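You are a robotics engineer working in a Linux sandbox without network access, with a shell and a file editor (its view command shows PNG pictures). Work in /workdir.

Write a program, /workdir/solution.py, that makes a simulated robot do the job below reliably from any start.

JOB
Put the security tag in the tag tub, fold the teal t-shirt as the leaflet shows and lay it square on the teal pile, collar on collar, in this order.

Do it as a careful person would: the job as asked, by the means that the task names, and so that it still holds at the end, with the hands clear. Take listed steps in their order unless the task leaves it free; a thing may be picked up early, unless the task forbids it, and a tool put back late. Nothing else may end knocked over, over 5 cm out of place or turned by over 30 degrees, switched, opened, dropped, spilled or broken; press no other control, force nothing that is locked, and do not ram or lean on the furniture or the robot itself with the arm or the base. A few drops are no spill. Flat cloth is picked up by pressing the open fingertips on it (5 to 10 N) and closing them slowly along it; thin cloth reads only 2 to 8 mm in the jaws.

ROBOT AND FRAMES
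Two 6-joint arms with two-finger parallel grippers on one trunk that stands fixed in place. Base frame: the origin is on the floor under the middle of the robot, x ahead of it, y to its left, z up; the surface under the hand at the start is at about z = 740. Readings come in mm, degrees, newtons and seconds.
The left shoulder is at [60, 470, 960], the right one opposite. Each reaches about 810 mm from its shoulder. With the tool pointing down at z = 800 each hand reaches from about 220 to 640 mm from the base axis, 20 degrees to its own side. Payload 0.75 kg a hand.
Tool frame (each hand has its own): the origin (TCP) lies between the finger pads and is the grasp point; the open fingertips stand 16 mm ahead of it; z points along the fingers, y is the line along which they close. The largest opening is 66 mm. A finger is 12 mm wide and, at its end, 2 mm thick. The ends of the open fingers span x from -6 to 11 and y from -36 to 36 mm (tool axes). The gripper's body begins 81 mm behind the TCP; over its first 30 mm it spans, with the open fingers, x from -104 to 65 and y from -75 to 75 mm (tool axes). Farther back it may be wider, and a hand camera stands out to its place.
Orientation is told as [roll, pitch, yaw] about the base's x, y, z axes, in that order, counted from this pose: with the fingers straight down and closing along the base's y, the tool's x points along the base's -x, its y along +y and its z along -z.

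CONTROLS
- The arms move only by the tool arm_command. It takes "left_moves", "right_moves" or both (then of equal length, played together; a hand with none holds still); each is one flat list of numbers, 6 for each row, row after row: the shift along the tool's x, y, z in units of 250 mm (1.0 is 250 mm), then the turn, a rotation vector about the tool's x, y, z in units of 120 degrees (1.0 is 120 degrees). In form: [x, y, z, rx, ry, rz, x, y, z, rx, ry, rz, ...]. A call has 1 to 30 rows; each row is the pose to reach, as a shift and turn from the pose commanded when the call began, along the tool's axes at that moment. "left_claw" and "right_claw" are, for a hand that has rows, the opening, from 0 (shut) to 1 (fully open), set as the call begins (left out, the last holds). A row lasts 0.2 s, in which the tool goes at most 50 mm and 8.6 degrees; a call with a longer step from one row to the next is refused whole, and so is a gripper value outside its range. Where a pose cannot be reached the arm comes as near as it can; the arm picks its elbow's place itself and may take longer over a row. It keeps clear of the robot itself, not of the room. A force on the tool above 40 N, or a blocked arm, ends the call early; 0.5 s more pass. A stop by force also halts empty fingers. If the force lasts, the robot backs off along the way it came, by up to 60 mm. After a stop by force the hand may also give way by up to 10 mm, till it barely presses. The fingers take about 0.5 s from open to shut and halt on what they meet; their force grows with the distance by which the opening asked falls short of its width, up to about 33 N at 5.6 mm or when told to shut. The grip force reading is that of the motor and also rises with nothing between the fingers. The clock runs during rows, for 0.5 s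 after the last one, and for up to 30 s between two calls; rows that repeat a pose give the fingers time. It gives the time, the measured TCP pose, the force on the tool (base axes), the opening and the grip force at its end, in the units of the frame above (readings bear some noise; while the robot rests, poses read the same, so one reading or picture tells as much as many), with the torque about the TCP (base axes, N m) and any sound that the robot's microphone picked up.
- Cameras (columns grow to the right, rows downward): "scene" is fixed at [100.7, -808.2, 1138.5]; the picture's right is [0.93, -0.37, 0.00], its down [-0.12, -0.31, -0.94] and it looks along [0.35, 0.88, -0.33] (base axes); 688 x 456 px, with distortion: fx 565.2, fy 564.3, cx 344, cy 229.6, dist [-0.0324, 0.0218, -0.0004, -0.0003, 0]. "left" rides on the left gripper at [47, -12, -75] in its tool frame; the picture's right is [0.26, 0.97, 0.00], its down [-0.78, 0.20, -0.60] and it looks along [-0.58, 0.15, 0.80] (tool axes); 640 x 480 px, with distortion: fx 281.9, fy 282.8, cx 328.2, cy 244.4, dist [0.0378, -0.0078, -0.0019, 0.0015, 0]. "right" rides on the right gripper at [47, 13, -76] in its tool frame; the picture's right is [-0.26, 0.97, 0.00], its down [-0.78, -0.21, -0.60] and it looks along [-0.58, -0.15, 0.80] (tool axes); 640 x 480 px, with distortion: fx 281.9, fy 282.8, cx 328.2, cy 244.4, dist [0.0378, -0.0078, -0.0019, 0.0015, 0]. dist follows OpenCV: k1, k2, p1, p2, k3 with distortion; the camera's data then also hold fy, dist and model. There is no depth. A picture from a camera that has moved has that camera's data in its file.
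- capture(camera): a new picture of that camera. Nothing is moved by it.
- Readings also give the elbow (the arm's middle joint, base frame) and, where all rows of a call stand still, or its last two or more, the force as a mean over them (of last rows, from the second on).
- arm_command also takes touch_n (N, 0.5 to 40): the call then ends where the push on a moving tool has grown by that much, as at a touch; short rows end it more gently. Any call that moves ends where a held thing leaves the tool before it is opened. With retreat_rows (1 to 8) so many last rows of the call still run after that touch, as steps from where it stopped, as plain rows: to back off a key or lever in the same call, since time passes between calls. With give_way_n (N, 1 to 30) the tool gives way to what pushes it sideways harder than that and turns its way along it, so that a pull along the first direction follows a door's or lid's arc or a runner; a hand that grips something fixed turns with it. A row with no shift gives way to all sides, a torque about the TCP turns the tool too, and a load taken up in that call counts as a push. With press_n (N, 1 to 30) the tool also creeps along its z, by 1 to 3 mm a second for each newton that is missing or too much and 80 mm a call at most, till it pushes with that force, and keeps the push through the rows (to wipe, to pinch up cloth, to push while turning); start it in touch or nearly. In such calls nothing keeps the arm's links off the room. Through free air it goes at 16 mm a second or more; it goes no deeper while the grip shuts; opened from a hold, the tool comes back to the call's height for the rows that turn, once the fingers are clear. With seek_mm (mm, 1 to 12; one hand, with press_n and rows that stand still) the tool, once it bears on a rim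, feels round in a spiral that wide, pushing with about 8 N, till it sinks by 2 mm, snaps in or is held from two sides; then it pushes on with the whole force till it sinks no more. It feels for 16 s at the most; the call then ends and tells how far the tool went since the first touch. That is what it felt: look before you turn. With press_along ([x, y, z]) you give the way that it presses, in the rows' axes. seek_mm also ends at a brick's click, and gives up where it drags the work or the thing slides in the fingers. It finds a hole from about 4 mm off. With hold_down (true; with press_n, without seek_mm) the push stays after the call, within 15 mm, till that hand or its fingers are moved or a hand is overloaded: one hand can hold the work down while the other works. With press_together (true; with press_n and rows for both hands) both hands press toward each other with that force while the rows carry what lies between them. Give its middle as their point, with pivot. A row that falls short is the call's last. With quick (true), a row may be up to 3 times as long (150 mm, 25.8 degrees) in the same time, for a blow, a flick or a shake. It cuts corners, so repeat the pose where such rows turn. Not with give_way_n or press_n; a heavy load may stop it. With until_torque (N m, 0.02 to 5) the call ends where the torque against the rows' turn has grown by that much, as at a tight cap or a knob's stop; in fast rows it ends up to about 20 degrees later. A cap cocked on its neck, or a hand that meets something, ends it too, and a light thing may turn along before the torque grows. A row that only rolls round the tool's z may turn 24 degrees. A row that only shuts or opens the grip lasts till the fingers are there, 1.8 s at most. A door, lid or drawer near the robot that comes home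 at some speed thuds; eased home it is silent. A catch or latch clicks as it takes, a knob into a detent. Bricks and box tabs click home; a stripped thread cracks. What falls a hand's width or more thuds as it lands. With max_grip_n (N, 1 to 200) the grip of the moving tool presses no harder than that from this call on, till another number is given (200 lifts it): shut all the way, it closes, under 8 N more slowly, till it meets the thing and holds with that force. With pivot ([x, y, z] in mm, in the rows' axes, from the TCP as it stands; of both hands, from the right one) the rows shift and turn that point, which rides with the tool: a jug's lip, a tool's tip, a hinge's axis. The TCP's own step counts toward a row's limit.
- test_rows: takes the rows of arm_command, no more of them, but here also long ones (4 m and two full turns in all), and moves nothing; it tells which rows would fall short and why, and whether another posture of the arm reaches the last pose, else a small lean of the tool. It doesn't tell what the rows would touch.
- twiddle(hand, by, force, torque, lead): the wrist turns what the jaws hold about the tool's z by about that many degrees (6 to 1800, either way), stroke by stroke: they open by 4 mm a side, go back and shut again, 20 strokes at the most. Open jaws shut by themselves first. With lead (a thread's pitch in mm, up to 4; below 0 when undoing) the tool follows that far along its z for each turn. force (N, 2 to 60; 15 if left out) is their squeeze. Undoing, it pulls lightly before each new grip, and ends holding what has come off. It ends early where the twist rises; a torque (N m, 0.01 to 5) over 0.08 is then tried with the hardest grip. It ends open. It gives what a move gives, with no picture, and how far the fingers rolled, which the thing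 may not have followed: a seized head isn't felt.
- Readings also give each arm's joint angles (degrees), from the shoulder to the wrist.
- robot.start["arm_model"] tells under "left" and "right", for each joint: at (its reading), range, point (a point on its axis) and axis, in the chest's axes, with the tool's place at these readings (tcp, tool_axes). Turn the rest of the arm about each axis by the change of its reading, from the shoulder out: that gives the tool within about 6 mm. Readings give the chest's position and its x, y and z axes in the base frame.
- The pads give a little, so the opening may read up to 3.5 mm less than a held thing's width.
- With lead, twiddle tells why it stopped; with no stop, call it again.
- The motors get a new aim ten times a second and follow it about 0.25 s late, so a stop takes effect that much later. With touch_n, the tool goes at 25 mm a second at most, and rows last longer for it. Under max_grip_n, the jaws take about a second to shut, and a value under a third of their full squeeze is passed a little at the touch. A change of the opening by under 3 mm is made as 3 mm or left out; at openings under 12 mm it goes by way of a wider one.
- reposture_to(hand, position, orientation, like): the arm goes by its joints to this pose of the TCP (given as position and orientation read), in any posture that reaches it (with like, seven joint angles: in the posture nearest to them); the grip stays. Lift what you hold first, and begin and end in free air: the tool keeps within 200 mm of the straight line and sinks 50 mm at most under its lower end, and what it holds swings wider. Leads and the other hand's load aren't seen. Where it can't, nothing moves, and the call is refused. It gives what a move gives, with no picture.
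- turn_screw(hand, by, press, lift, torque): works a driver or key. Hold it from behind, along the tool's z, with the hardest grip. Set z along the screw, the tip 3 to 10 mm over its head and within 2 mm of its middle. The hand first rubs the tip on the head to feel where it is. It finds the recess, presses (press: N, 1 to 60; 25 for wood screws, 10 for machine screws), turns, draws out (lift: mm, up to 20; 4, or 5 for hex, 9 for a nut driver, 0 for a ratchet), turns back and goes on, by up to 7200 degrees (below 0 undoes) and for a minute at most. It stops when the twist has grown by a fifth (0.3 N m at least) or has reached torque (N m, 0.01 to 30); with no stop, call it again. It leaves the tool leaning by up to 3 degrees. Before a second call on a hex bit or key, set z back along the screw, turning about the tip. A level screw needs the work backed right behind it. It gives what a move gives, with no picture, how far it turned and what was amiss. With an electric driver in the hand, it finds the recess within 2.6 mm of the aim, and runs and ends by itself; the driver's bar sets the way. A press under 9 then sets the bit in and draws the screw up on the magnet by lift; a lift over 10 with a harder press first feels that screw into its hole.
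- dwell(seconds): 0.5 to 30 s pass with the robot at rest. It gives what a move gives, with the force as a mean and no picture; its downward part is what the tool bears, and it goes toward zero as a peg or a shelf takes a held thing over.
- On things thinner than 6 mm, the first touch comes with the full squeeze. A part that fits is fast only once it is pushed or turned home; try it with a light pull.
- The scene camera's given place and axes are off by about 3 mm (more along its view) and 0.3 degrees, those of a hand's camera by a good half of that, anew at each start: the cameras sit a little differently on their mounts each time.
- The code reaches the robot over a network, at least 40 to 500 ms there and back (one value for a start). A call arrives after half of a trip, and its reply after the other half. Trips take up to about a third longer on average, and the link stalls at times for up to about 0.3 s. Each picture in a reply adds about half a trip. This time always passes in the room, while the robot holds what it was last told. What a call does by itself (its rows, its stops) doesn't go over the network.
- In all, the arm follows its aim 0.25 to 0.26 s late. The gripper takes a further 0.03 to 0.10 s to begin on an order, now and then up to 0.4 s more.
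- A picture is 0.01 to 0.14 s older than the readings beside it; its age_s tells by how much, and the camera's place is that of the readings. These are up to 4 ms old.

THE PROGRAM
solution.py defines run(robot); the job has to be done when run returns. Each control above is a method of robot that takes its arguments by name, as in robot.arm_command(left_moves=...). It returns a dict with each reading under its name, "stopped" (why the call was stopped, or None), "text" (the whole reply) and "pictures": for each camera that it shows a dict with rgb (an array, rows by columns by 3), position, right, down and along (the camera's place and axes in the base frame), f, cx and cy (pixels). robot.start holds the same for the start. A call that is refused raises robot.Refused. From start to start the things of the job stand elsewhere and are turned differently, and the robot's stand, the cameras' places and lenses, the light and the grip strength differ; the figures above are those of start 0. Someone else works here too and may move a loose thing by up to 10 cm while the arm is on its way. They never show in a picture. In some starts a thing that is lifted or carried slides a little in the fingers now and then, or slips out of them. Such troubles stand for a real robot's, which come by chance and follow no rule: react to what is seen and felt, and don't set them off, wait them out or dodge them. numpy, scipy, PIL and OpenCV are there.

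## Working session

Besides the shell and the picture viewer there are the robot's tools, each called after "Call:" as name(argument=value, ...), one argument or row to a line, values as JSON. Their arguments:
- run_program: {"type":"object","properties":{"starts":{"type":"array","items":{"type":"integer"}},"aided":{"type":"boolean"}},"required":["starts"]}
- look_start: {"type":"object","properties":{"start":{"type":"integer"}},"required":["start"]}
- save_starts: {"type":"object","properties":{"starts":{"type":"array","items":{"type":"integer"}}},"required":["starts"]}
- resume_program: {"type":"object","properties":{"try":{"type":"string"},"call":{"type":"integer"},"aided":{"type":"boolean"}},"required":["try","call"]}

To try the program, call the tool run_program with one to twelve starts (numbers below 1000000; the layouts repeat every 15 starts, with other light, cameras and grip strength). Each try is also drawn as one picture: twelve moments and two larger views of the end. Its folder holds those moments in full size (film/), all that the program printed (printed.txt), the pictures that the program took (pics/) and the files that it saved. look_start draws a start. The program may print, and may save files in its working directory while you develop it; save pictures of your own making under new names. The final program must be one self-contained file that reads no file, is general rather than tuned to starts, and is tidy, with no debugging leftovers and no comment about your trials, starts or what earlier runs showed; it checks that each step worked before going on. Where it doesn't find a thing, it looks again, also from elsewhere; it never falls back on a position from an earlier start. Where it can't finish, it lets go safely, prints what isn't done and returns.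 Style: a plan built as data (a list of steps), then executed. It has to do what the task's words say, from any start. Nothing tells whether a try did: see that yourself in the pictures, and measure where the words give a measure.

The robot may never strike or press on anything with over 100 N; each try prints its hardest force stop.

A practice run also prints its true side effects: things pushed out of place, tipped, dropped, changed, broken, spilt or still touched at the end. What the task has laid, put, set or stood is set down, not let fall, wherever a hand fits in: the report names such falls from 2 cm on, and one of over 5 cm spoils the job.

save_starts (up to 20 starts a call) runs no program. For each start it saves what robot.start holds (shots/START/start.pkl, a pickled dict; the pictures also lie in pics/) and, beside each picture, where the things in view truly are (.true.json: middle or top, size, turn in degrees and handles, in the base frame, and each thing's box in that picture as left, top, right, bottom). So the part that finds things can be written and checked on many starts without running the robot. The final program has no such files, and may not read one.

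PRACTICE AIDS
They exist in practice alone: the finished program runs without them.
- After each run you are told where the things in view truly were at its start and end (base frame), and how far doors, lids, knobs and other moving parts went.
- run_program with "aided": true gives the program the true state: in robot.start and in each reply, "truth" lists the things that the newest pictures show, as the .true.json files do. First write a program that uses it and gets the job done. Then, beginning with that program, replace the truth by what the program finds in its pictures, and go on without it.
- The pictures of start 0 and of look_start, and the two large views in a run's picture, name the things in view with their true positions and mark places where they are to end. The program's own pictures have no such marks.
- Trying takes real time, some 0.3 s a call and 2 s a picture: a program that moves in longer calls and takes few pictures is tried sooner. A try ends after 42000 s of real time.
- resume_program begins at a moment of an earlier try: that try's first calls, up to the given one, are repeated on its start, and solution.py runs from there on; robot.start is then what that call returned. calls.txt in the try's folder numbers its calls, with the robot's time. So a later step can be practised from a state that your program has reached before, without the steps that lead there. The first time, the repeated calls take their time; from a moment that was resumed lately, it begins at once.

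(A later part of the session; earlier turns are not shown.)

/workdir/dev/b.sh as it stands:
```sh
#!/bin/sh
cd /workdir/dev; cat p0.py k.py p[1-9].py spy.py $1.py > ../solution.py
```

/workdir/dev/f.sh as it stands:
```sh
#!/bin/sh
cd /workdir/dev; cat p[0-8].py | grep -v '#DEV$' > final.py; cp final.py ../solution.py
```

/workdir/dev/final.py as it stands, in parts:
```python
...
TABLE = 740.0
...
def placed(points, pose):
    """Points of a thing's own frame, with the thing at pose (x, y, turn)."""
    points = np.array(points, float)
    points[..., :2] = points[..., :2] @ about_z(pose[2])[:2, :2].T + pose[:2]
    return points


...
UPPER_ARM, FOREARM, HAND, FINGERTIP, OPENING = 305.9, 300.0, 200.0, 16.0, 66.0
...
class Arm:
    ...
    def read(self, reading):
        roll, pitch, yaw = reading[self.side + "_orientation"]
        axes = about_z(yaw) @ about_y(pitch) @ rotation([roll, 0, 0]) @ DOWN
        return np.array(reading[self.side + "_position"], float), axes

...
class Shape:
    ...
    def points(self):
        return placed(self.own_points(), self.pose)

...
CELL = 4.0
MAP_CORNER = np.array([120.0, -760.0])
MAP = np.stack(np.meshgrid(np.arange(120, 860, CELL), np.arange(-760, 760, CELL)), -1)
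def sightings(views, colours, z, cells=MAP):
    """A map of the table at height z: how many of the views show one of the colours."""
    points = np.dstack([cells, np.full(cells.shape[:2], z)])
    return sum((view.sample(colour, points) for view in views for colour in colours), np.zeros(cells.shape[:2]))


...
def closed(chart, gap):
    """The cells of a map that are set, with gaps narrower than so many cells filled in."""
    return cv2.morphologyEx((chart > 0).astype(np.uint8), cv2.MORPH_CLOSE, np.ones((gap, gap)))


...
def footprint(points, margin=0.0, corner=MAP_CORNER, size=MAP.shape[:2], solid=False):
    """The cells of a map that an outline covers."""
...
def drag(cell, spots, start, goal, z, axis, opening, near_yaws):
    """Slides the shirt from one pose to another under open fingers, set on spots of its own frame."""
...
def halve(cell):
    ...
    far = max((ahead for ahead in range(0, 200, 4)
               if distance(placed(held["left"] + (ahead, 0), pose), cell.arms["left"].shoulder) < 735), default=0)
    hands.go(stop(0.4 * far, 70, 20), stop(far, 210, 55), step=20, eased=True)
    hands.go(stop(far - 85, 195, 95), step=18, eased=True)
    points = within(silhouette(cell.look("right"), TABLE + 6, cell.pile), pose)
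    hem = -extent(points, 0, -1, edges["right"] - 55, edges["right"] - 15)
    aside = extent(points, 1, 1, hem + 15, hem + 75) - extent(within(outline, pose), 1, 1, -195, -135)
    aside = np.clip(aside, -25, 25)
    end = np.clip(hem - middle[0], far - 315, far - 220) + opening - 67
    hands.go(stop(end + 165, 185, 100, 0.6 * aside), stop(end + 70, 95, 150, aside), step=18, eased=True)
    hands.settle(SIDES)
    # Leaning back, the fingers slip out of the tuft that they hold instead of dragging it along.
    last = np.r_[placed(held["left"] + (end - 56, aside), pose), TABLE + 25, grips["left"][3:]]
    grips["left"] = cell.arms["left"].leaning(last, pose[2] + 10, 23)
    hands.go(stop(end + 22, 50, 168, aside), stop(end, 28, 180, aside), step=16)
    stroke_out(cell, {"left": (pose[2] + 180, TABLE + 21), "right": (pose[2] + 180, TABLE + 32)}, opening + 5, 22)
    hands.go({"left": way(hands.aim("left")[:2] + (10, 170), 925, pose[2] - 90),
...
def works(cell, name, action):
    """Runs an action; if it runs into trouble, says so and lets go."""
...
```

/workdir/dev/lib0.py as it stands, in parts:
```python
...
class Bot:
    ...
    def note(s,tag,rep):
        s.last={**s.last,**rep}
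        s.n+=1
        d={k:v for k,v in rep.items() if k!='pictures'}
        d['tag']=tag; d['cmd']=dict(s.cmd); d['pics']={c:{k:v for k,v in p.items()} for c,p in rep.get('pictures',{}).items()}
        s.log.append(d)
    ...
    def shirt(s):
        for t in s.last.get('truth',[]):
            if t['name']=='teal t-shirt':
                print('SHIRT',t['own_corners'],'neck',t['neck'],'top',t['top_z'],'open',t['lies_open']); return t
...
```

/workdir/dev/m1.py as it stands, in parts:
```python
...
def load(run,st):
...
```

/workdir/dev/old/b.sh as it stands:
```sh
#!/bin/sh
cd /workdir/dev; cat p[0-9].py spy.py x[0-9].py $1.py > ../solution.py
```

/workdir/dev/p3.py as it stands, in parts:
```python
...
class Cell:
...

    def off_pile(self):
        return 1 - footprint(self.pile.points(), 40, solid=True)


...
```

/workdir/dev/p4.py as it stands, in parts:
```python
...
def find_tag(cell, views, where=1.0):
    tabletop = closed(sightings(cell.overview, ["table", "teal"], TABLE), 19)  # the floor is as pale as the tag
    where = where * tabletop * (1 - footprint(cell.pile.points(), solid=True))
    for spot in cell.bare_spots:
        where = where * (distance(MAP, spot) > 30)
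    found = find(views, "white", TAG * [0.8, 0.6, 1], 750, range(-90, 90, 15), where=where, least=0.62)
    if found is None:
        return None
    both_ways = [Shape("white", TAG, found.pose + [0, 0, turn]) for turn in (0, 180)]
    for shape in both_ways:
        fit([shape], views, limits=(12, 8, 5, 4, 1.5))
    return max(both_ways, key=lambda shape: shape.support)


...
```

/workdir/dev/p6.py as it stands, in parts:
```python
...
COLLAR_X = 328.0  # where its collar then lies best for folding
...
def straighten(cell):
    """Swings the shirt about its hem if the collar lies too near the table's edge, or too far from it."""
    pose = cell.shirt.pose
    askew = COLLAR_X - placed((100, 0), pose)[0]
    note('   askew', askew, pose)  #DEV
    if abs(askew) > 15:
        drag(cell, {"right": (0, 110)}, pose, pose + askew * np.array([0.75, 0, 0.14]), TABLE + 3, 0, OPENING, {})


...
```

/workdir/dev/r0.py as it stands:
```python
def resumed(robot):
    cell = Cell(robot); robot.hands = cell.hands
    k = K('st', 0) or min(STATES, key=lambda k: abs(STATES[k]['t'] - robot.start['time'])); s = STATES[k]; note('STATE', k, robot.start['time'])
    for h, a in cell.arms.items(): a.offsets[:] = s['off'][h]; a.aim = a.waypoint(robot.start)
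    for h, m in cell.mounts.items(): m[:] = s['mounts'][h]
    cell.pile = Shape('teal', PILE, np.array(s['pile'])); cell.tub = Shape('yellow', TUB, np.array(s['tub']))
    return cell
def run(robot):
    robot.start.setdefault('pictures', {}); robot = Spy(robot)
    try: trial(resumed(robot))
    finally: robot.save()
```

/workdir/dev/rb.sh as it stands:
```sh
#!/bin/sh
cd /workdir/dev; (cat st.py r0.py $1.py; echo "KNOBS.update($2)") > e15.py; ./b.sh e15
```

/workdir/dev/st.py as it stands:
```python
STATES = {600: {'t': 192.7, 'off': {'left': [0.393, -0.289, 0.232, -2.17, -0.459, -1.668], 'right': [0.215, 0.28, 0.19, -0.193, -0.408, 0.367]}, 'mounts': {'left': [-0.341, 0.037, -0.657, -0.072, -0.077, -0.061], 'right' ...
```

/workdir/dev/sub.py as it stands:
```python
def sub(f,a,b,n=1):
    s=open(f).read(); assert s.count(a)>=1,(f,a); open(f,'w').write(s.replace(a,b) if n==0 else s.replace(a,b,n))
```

View /workdir/dev/z.png

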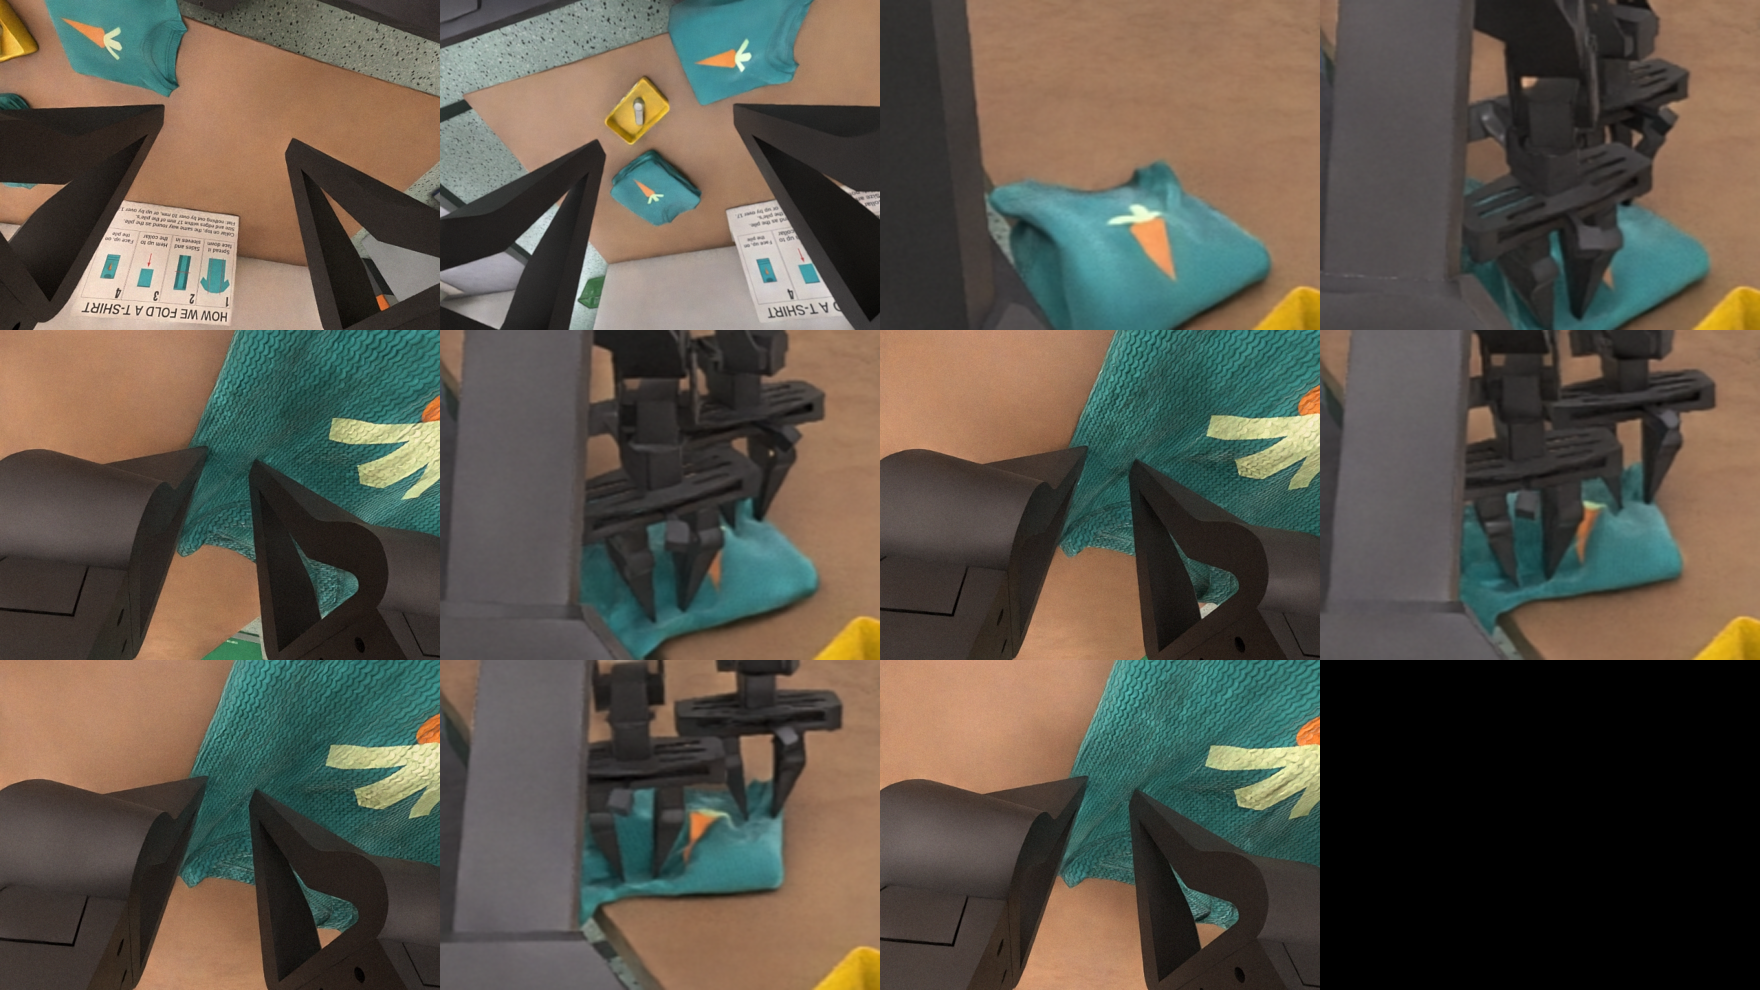

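```bash
cd /workdir/runs; for d in 056_* 070_*; do a=$(grep -A22 askew $d/notes.txt); if echo "$a" | sed -n 2p | grep -q ' r n='; then echo $d; echo "$a" | sed -n '1p;3,6p' | cut -c1-130 | tr -s ' '; grep -m1 '   half' $d/notes.txt | cut -c1-40; fi; done; grep -n capture 071_start600/calls.txt | sed -n 14,32p | cut -d: -f2 | tr '\n' ';'
```

```text
056_start62
 askew 16.533474278744393 [319.8 -7.4 -94.8]
 65 t=102.7 w=777 r n=4 at=[426.6 -17.6 765. -4.8 0.6 -0.2] miss=[ 3. 1. -1.9] F=[1. 2. 3.5] g=65.8 gf=0.0 
 66 t=104.0 w=789 r n=3 at=[430.1 -15. 740.6 -4.5 0.2 -0. ] miss=[-0.6 -1.5 -7.8] F=[-11.4 -12.3 9.8] g=65.8 gf=0.0 
 67 t=104.8 w=805 r n=1 at=[442. -10.4 741.5 -3. 2.9 0.4] miss=[ 0.1 -1.6 -8.8] F=[-13.3 -15.5 4.9] g=65.8 gf=0.0 
 68 t=106.2 w=823 r n=4 at=[441.4 -14.6 811.2 -2.5 2.7 -0.6] miss=[ 0.4 2.1 12.2] F=[ 2.5 3.2 -5.8] g=65.8 gf=0.0 
   half [334.6 -11.3 -91.4] 111 near [92
056_start63
 askew 23.188383602052 [311.2 -6.9 -93.7]
 62 t=101.3 w=746 r n=4 at=[423.4 -17.5 764.3 -4. 0.6 -0.3] miss=[-2.2 3.5 -1.3] F=[0.2 0.8 4.3] g=66.0 gf=0.1 
 63 t=102.4 w=756 r n=3 at=[423.5 -14.5 739.4 -3.7 0.1 -0.1] miss=[-2.5 0.5 -6.5] F=[-10.6 -12.2 10.6] g=66.0 gf=0.1 
 64 t=103.5 w=774 r n=2 at=[437.9 -6.4 740.4 -0.3 3.4 0.4] miss=[ 0.7 -1.2 -7.6] F=[-12.2 -15.2 6. ] g=66.0 gf=0.0 
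 65 t=105.1 w=795 r n=5 at=[438.2 -6.2 824.4 -0.1 3.7 0.2] miss=[ 0.4 -1.6 -1. ] F=[-6.7 -7.9 -2.1] g=66.0 gf=0.1 
   half [313.8  -5.8 -93.3] 117 near [87
056_start64
 askew 18.392742235970047 [317.1 -9.1 -94.3]
 73 t=123.4 w=915 r n=4 at=[425. -21.4 767.6 -4.6 0.3 -0.4] miss=[ 1.9 4. -4.7] F=[0.8 0.1 2.8] g=66.0 gf=0.0 
 74 t=125.0 w=926 r n=4 at=[428.4 -16.2 740.2 -4.5 0.5 0.2] miss=[-1.5 -1.1 -7.3] F=[ 3.7 4.8 11.7] g=66.0 gf=0.0 
 75 t=126.2 w=951 r n=2 at=[439.7 -8.5 740.8 -1.9 2.9 0.8] miss=[ 1.3 -3.6 -8. ] F=[-10.8 -12.3 8.9] g=66.0 gf=0.1 
 76 t=128.0 w=978 r n=5 at=[438.9 -10.7 812.3 -1.6 2.8 0.2] miss=[ 1.9 -1.8 11. ] F=[14.9 19.5 -3.1] g=66.0 gf=0.0 
   half [331.4 -12.9 -91.1] 103 near [91
056_start68
 askew 30.697987982614677 [306.6 -15.7 -95.3]
 73 t=102.9 w=837 r n=4 at=[415.9 -26.7 766.8 -5.2 0.7 -0.1] miss=[ 0.4 0.7 -3.8] F=[1.7 2.2 4.2] g=65.6 gf=0.1 
 74 t=104.3 w=849 r n=4 at=[417.2 -25.6 740.9 -5.4 0.1 -0.1] miss=[-1.1 -0.3 -7.6] F=[-11. -13.4 10.8] g=65.8 gf=0.5 
 75 t=105.2 w=867 r n=2 at=[437.7 -11.2 741. -1.3 0.9 0.5] miss=[ 1.9 -6.3 -8.2] F=[-13.7 -14.5 9.5] g=65.8 gf=0.0 
 76 t=106.9 w=887 r n=5 at=[440.8 -21.6 815.6 -1.4 0.1 -0.5] miss=[-1.4 3.7 7.5] F=[ 1.8 4.2 -4.8] g=65.6 gf=0.1 
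   half [327.7  -7.6 -91.1] 114 near [87
056_start72
 askew 15.893929351031602 [317.9 -19.6 -93.3]
 62 t=118.6 w=816 r n=4 at=[429.2 -30.6 767.5 -3.6 0.7 0.1] miss=[-1.4 4.6 -4.5] F=[1.3 2. 2.6] g=66.0 gf=0.1 
 63 t=120.2 w=830 r n=4 at=[431.1 -26.7 741.8 -3.5 0.4 0. ] miss=[-3.3 0.7 -8.7] F=[-10.4 -12.7 12.6] g=66.0 gf=0.0 
 64 t=121.1 w=848 r n=1 at=[439.8 -16.6 742.2 -1.3 0.5 0.3] miss=[ 0.2 -5. -9.4] F=[-12.9 -13.5 10.3] g=66.0 gf=0.0 
 65 t=122.9 w=871 r n=5 at=[436.4 -24. 811.5 -0.9 -0.7 -1. ] miss=[ 3.1 1.8 11.5] F=[-1.7 -0.1 -3.1] g=66.0 gf=0.0 
   half [326.2 -11.2 -91.8] 101 near [82
070_start512
 askew 18.429542527805665 [315.9 -15.1 -93.6]
 61 t=105.6 w=899 r n=4 at=[427.9 -25.8 762.5 -3.6 0.3 -0.1] miss=[-2.2 3.8 0.6] F=[1.2 1.9 3.7] g=66.1 gf=0.0 
 62 t=106.8 w=915 r n=3 at=[429.1 -23.1 743.5 -3.6 0.1 -0. ] miss=[ -3.4 1.1 -10.4] F=[ -8.5 -11. 12.1] g=65.8 gf=0.1 
 63 t=108.0 w=947 r n=2 at=[440.2 -11.8 743.8 -1.4 1.1 0.6] miss=[ -0.5 -5.2 -11.1] F=[-12.5 -13.7 10. ] g=66.1 gf=0.1 
 64 t=109.7 w=971 r n=5 at=[437.9 -15.6 819.1 -1.1 0.5 -0.2] miss=[ 1.6 -1.6 4. ] F=[-2.1 -2. -3.7] g=66.1 gf=0.1 
   half [328.   -7.  -91.3] 109 near [86
070_start513
 askew 19.23621892565893 [313.8 -18.6 -92.9]
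 63 t=103.8 w=882 r n=4 at=[423. -26.4 766.9 -2.6 0.7 0. ] miss=[ 0.8 2.3 -3.9] F=[0.6 1.2 4. ] g=66.0 gf=0.1 
 64 t=105.3 w=894 r n=4 at=[423.2 -24.5 738.2 -2.8 0.1 -0.1] miss=[ 0.5 0.3 -5. ] F=[-10.8 -12.1 9.7] g=66.0 gf=0.0 
 65 t=106.3 w=917 r n=2 at=[437. -15.3 738.4 -0.6 0.3 0.5] miss=[ 1.3 -3.6 -5.7] F=[-14.1 -13.2 7.4] g=66.0 gf=0.1 
 66 t=107.9 w=943 r n=5 at=[438.3 -19.8 813.5 -0.5 -0.5 -0.3] miss=[-0.3 0.6 9.5] F=[ 1.3 1.1 -5.3] g=66.0 gf=0.0 
   half [312.  -15.9 -93.5] 93 near [87.
070_start520
 askew 18.452228495775614 [312.9 -13.4 -91.9]
 61 t=112.6 w=993 r n=4 at=[424.2 -22.8 762. -2.4 0.3 -0.4] miss=[-1.3 5.7 1. ] F=[1.4 1.6 3.5] g=66.0 gf=0.2 
 62 t=114.0 w=1007 r n=3 at=[426.3 -18.5 743. -2.2 0.3 -0.1] miss=[ -3.4 1.5 -10. ] F=[ -9.7 -12.6 11.9] g=66.0 gf=0.1 
 63 t=115.3 w=1045 r n=2 at=[437.5 -9.3 743.6 0.5 2.6 0.6] miss=[ -0.7 -2.6 -10.8] F=[-10.8 -12.8 6.1] g=66.0 gf=0.1 
 64 t=117.2 w=1074 r n=4 at=[434.5 -13.1 821. 0.6 1.9 -0.3] miss=[2.1 0.9 2.2] F=[-4. -5.4 -1.8] g=66.0 gf=0.0 
   half [318.3 -12.4 -90.7] 117 near [81
070_start522
 askew 17.98586411495245 [316.7 -12.6 -93.9]
 70 t=138.6 w=1192 r n=4 at=[427.4 -22.9 766.1 -3.9 0.4 -0.2] miss=[-0.8 2.8 -3.1] F=[1.1 3. 1.6] g=65.5 gf=0.0 
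 71 t=140.5 w=1207 r n=4 at=[428.8 -19.6 741.3 -4. 0.5 0.3] miss=[-2.2 -0.3 -8.3] F=[-3.7 -3.3 13.8] g=65.9 gf=0.9 
 72 t=141.8 w=1235 r n=2 at=[440.5 -11.2 741.8 -1.7 2.1 0.9] miss=[-0.2 -3.7 -8.9] F=[-13. -13.6 9. ] g=65.7 gf=0.2 
 73 t=143.8 w=1272 r n=5 at=[438.8 -14.4 817.7 -1.3 1.7 -0.2] miss=[ 1.3 -0.8 5.5] F=[ 7.1 9.7 -4.1] g=65.5 gf=0.0 
   half [315.6  -9.3 -94.2] 113 near [90
52 93.1 s capture;53 93.4 s capture;58 105.1 s capture;59 105.3 s capture;66 116.2 s capture;67 116.5 s capture;78 149.1 s capture;79 149.3 s capture;88 173.9 s capture;95 192.8 s capture;96 193.1 s capture;98 195.4 s capture;99 195.7 s capture;101 198.0 s capture;102 198.3 s capture;110 217.2 s capture;111 217.5 s capture;114 220.2 s capture;115 220.4 s capture;
```

```bash
cd /workdir/dev; PYTHONPATH=. python3 - <<'E'
from sub import sub
sub('p3.py','''    def off_pile(self):
''','''    def tabletop(self):
        return closed(sightings(self.overview, ["table", "teal"], TABLE), 19)

    def off_pile(self):
''')
sub('p4.py','''    tabletop = closed(sightings(cell.overview, ["table", "teal"], TABLE), 19)  # the floor is as pale as the tag
    where = where * tabletop * (1 - footprint(cell.pile.points(), solid=True))
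''','''    where = where * cell.tabletop() * (1 - footprint(cell.pile.points(), solid=True))  # the floor is as pale as the tag
''')
sub('p6.py','''    """Swings the shirt about its hem if the collar lies too near the table's edge, or too far from it."""
    pose = cell.shirt.pose
    askew = COLLAR_X - placed((100, 0), pose)[0]
    note('   askew', askew, pose)  #DEV
    if abs(askew) > 15:
        drag(cell, {"right": (0, 110)}, pose, pose + askew * np.array([0.75, 0, 0.14]), TABLE + 3, 0, OPENING, {})
''','''    """Brings the collar to its place, and the hem so far onto the table that it cannot slide off."""
    pose = cell.shirt.pose
    edge = MAP_CORNER[0] + CELL * np.median(cell.tabletop()[np.abs(MAP[:, 0, 1]) < 250].argmax(axis=1))
    collar, hem = [COLLAR_X, edge + 112] - placed([(100, 0), (-335, 0)], pose)[:, 0]
    spots, goal = {"right": (0, 110)}, pose + collar * np.array([0.75, 0, 0.14])
    note('   askew', collar, hem, edge, pose)  #DEV
    if hem > 15:
        spots["left"] = (-275, 110)
        goal += min(hem, 55) * np.array([0.25, 0, -0.14])
    if max(abs(collar), hem) > 15:
        drag(cell, spots, pose, goal, TABLE + 3, 0, OPENING, {})
''')
E
./f.sh; cat > m7.py <<'E'
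from m1 import *
from multiprocessing import Pool
def one(a):
    run,st=a.split(':'); cell,P,view=load(int(run),st)
    return int(st)%15, int(S.MAP_CORNER[0] + S.CELL * np.median(cell.tabletop()[np.abs(S.MAP[:, 0, 1]) < 250].argmax(axis=1)))
if __name__=='__main__':
    R=Pool(4).map(one,sys.argv[1:]); print({k:[e for j,e in R if j==k] for k in range(15)})
E
python3 m7.py $(ls -d ../runs/06[12]_* ../runs/07[01]_* ../runs/042_* | sed -e 's/.*runs\/0//' -e 's/_start/:/')
cat > r21.py <<'E'
def trial(cell):
    cell.overview = []
    for f in (survey, see_half_folded, straighten, see_half_folded, fold_far_side, see_strip, halve, see_packet): works(cell, 'a', f)
E
./rb.sh r21 "st=600"
```

```text
{0: [248, 248, 252, 252, 244], 1: [204, 200, 204, 204], 2: [248, 252, 244, 248, 248], 3: [200, 204, 200, 200], 4: [200, 200, 200, 200, 196], 5: [164, 160, 164], 6: [204, 204, 204], 7: [244, 248, 248], 8: [204, 204, 204], 9: [168, 164, 164, 168], 10: [200, 200, 204, 204, 200], 11: [172, 168, 172, 172, 172], 12: [204, 204, 208], 13: [176, 168, 200, 184, 188], 14: [164, 168, 160]}
```

Call:
resume_program(
  try="071_start600",
  call=51,
  aided=true,
)

```text
start 600: the program crashed; ended at 105 s after 11 calls; force stops 0; side effects: none; picture: runs/073_start600/film.png
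truly, at the start (base frame, mm): security tag middle [411.0, 321.0, 751.0], turned -129.0 degrees; tag tub top [371.0, -288.0, 744.0], turned -61.0 degrees; teal t-shirt middle [501.0, 142.0, 744.0], its own corners (two of the hem, then the upper outer ends) [[294.0, 305.0, 745.0], [593.0, 162.0, 747.0], [618.0, -115.0, 743.0], [543.0, 382.0, 741.0]], the middle of its top edge [666.0, 147.0, 742.0], 75% lying open; tag tub middle [371.0, -288.0, 760.0], turned -61.0 degrees
truly, at the end (base frame, mm): security tag middle [375.0, -286.0, 755.0], turned 163.0 degrees; tag tub top [371.0, -288.0, 744.0], turned -61.0 degrees; teal t-shirt middle [413.0, 96.0, 749.0], its own corners (two of the hem, then the upper outer ends) [[388.0, 325.0, 767.0], [502.0, 318.0, 742.0], [595.0, -21.0, 743.0], [422.0, 17.0, 745.0]], the middle of its top edge [382.0, -78.0, 753.0], 58% lying open; tag tub middle [371.0, -288.0, 760.0], turned -61.0 degrees
a: the shirt does not lie spread out
Traceback (most recent call last):
  File "solution.py", line 1427, in run
    try: trial(resumed(robot))
         ~~~~~^^^^^^^^^^^^^^^^
  File "solution.py", line 1431, in trial
    for f in (survey, see_half_folded, straighten, see_half_folded, fold_far_side, see_strip, halve, see_packet): works(cell, 'a', f)
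                                                                                                                  ~~~~~^^^^^^^^^^^^^^
  File "solution.py", line 1335, in works
    action(cell)
    ~~~~~~^^^^^^
  File "solution.py", line 938, in straighten
    pose = cell.shirt.pose
           ^^^^^^^^^^^^^^^
AttributeError: 'NoneType' object has no attribute 'pose'
```

```bash
cd /workdir/dev; ./f.sh; grep -E '^   |TROUBLE' ../runs/073*/notes.txt | cut -c1-200
```

```text
    SHIRT [[388.0, 325.0, 767.0], [502.0, 318.0, 742.0], [595.0, -21.0, 743.0], [422.0, 17.0, 745.0]] neck [382.0, -78.0, 753.0] top 781.0 open 0.58
   find teal 15 [396. -12. -87.] 0.5
TROUBLE a the shirt does not lie spread out
```

```bash
cd /workdir/dev; ./rb.sh r21 "st=600"
```

```text
(no output)
```

Call:
resume_program(
  try="071_start600",
  call=57,
  aided=true,
)

```text
start 600: the program ran to its end; ended at 195 s after 52 calls; force stops 0; side effects: none; picture: runs/074_start600/film.png
truly, at the start (base frame, mm): security tag middle [411.0, 321.0, 751.0], turned -129.0 degrees; tag tub top [371.0, -288.0, 744.0], turned -61.0 degrees; teal t-shirt middle [501.0, 142.0, 744.0], its own corners (two of the hem, then the upper outer ends) [[294.0, 305.0, 745.0], [593.0, 162.0, 747.0], [618.0, -115.0, 743.0], [543.0, 382.0, 741.0]], the middle of its top edge [666.0, 147.0, 742.0], 75% lying open; tag tub middle [371.0, -288.0, 760.0], turned -61.0 degrees
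truly, at the end (base frame, mm): security tag middle [375.0, -286.0, 755.0], turned 163.0 degrees; tag tub top [371.0, -288.0, 744.0], turned -61.0 degrees; teal t-shirt middle [345.0, -34.0, 754.0], its own corners (two of the hem, then the upper outer ends) [[308.0, 42.0, 749.0], [361.0, 32.0, 754.0], [423.0, -17.0, 752.0], [384.0, -19.0, 772.0]], the middle of its top edge [352.0, 86.0, 746.0], 27% lying open; tag tub middle [371.0, -288.0, 760.0], turned -61.0 degrees
```

```bash
cd /workdir/dev; ./f.sh; grep -E '^   |TROUBLE' ../runs/074*/notes.txt | cut -c1-200; grep -A10 askew ../runs/074*/notes.txt | cut -c1-140 | tr -s ' '
```

```text
    SHIRT [[261.0, 319.0, 758.0], [481.0, 317.0, 742.0], [560.0, -28.0, 743.0], [360.0, 9.0, 746.0]] neck [306.0, -104.0, 742.0] top 764.0 open 0.77
   find teal 15 [308. -16. -91.] 0.93
   askew 22.339055198580695 25.166926504960315 228.0 [307.8 -13.2 -91.2]
    SHIRT [[298.0, 319.0, 753.0], [510.0, 310.0, 742.0], [578.0, -29.0, 742.0], [379.0, 11.0, 745.0]] neck [322.0, -100.0, 742.0] top 763.0 open 0.78
   find teal 15 [320.  -4. -95.] 0.91
   half [325.2  -6.9 -93.7] 113 near [99.9 88.6] tip [ -0.3 247.5] corner [-322.5  160.7]
    SHIRT [[323.0, 326.0, 753.0], [378.0, 313.0, 756.0], [378.0, -11.0, 761.0], [393.0, 11.0, 745.0]] neck [333.0, -98.0, 742.0] top 782.0 open 0.52
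   strip [346.2 109.8 -94. ] 425.19949912860585 [179.5 178.5]
   held {'left': array([193.5, -70.7]), 'right': array([192.5,  69. ])} {'left': np.float64(-89.17295224802997), 'right': np.float64(86.77553435154518)}
    SHIRT [[305.0, 32.0, 754.0], [363.0, 20.0, 755.0], [376.0, -195.0, 859.0], [374.0, -224.0, 869.0]] neck [317.0, -255.0, 964.0] top 980.0 open 0.35
    SHIRT [[302.0, 25.0, 754.0], [361.0, 18.0, 755.0], [403.0, -130.0, 833.0], [377.0, -165.0, 854.0]] neck [324.0, -170.0, 948.0] top 968.0 open 0.26
   hem 81.52170356752384 160 -271.4654221747407 aside 4.137074034557372 end -132.4654221747407
   lean [ 279.4  109.5  765.  -184.    -0.8  -20.9]
    SHIRT [[307.0, 42.0, 751.0], [364.0, 32.0, 751.0], [424.0, -16.0, 751.0], [385.0, -17.0, 770.0]] neck [341.0, 37.0, 783.0] top 794.0 open 0.23
    SHIRT [[308.0, 42.0, 749.0], [361.0, 32.0, 754.0], [423.0, -17.0, 752.0], [384.0, -19.0, 772.0]] neck [352.0, 86.0, 746.0] top 781.0 open 0.27
   packet [339.1 -27.7  89.1] 225.46422433280645 [187.8 176.2] 912.0
 askew 22.339055198580695 25.166926504960315 228.0 [307.8 -13.2 -91.2]
 11 t=116.9 w=23 l n=7 at=[424.1 256.1 892.6 -1.1 -0.5 -0.1] miss=[-0.7 3.3 0.4] F=[-8.3 4.2 0.2] g=65.5 gf=0.0 
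 11 t=116.9 w=23 r n=7 at=[413.2 -13.7 887.6 -1.2 -0.3 0.1] miss=[ 4.2 -2.1 5.4] F=[-12.7 -17.4 -2.4] g=65.5 gf=0.1 
 12 t=118.4 w=24 l n=4 at=[422.1 258. 763.1 -1.2 -0.3 -0.1] miss=[ 1.4 1.3 -0.1] F=[ 0.6 -1.5 2.8] g=65.5 gf=0.0 
 12 t=118.4 w=24 r n=4 at=[414.8 -11.9 760.9 -1.2 -0.6 -0.4] miss=[ 2.8 -3.8 2.1] F=[0.7 2.4 3.9] g=65.5 gf=0.0 
 13 t=119.7 w=29 l n=3 at=[423.2 258.5 742.3 -1.3 -0.2 -0.2] miss=[ 0.3 0.8 -4.8] F=[-4.8 2. 14.5] g=65.8 gf=0.2 
 13 t=119.7 w=29 r n=3 at=[417.7 -15.4 738.4 -1.2 0. 0.1] miss=[ 0.1 -0. -5.4] F=[-11.1 -12.1 10.4] g=65.8 gf=0.7 
 14 t=120.9 w=40 l n=3 at=[451.3 251.9 742.8 -1.7 0.4 -0.5] miss=[-2.8 6.5 -5.9] F=[-9.2 2.7 10.7] g=65.5 gf=0.1 
 14 t=120.9 w=40 r n=3 at=[435.2 -11.9 738.9 -1.3 1.6 0.6] miss=[ 5.6 -4.2 -6.1] F=[-13.4 -11.3 7.8] g=65.5 gf=0.0 
 15 t=122.6 w=48 l n=5 at=[449.8 257.1 819.7 -1.8 -0.3 0.2] miss=[-1.4 1.6 3.3] F=[-0.7 -0.6 -6.6] g=65.5 gf=0.1 
 15 t=122.6 w=48 r n=5 at=[437.4 -20.8 809.9 -1.8 1. -0.7] miss=[ 3. 4.1 13.3] F=[ 1. 1.7 -5.4] g=65.5 gf=0.0 
```

```bash
cd /workdir/dev; PYTHONPATH=. python3 - <<'E'
from sub import sub
sub('p6.py','+ opening - 67','+ opening - 65')
sub('p6.py','edge + 112','edge + 109')
E
./f.sh; cp final.py final_075.py; diff final_071.py final.py; grep -nE '\bK\(|note\(|peek\(|\btag\(' ../solution.py; awk 'length>120' ../solution.py; python3 -c "import ast;ast.parse(open('/workdir/solution.py').read())"
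```

```text
618a619,621
>     def tabletop(self):
>         return closed(sightings(self.overview, ["table", "teal"], TABLE), 19)
> 
650,651c653
<     tabletop = closed(sightings(cell.overview, ["table", "teal"], TABLE), 19)  # the floor is as pale as the tag
<     where = where * tabletop * (1 - footprint(cell.pile.points(), solid=True))
---
>     where = where * cell.tabletop() * (1 - footprint(cell.pile.points(), solid=True))  # the floor is as pale as the tag
922c924
<     """Swings the shirt about its hem if the collar lies too near the table's edge, or too far from it."""
---
>     """Brings the collar to its place, and the hem so far onto the table that it cannot slide off."""
924,926c926,933
<     askew = COLLAR_X - placed((100, 0), pose)[0]
<     if abs(askew) > 15:
<         drag(cell, {"right": (0, 110)}, pose, pose + askew * np.array([0.75, 0, 0.14]), TABLE + 3, 0, OPENING, {})
---
>     edge = MAP_CORNER[0] + CELL * np.median(cell.tabletop()[np.abs(MAP[:, 0, 1]) < 250].argmax(axis=1))
>     collar, hem = [COLLAR_X, edge + 109] - placed([(100, 0), (-335, 0)], pose)[:, 0]
>     spots, goal = {"right": (0, 110)}, pose + collar * np.array([0.75, 0, 0.14])
>     if hem > 15:
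>         spots["left"] = (-275, 110)
>         goal += min(hem, 55) * np.array([0.25, 0, -0.14])
>     if max(abs(collar), hem) > 15:
>         drag(cell, spots, pose, goal, TABLE + 3, 0, OPENING, {})
997c1004
<     end = np.clip(hem - middle[0], far - 315, far - 220) + opening - 67
---
>     end = np.clip(hem - middle[0], far - 315, far - 220) + opening - 65
```

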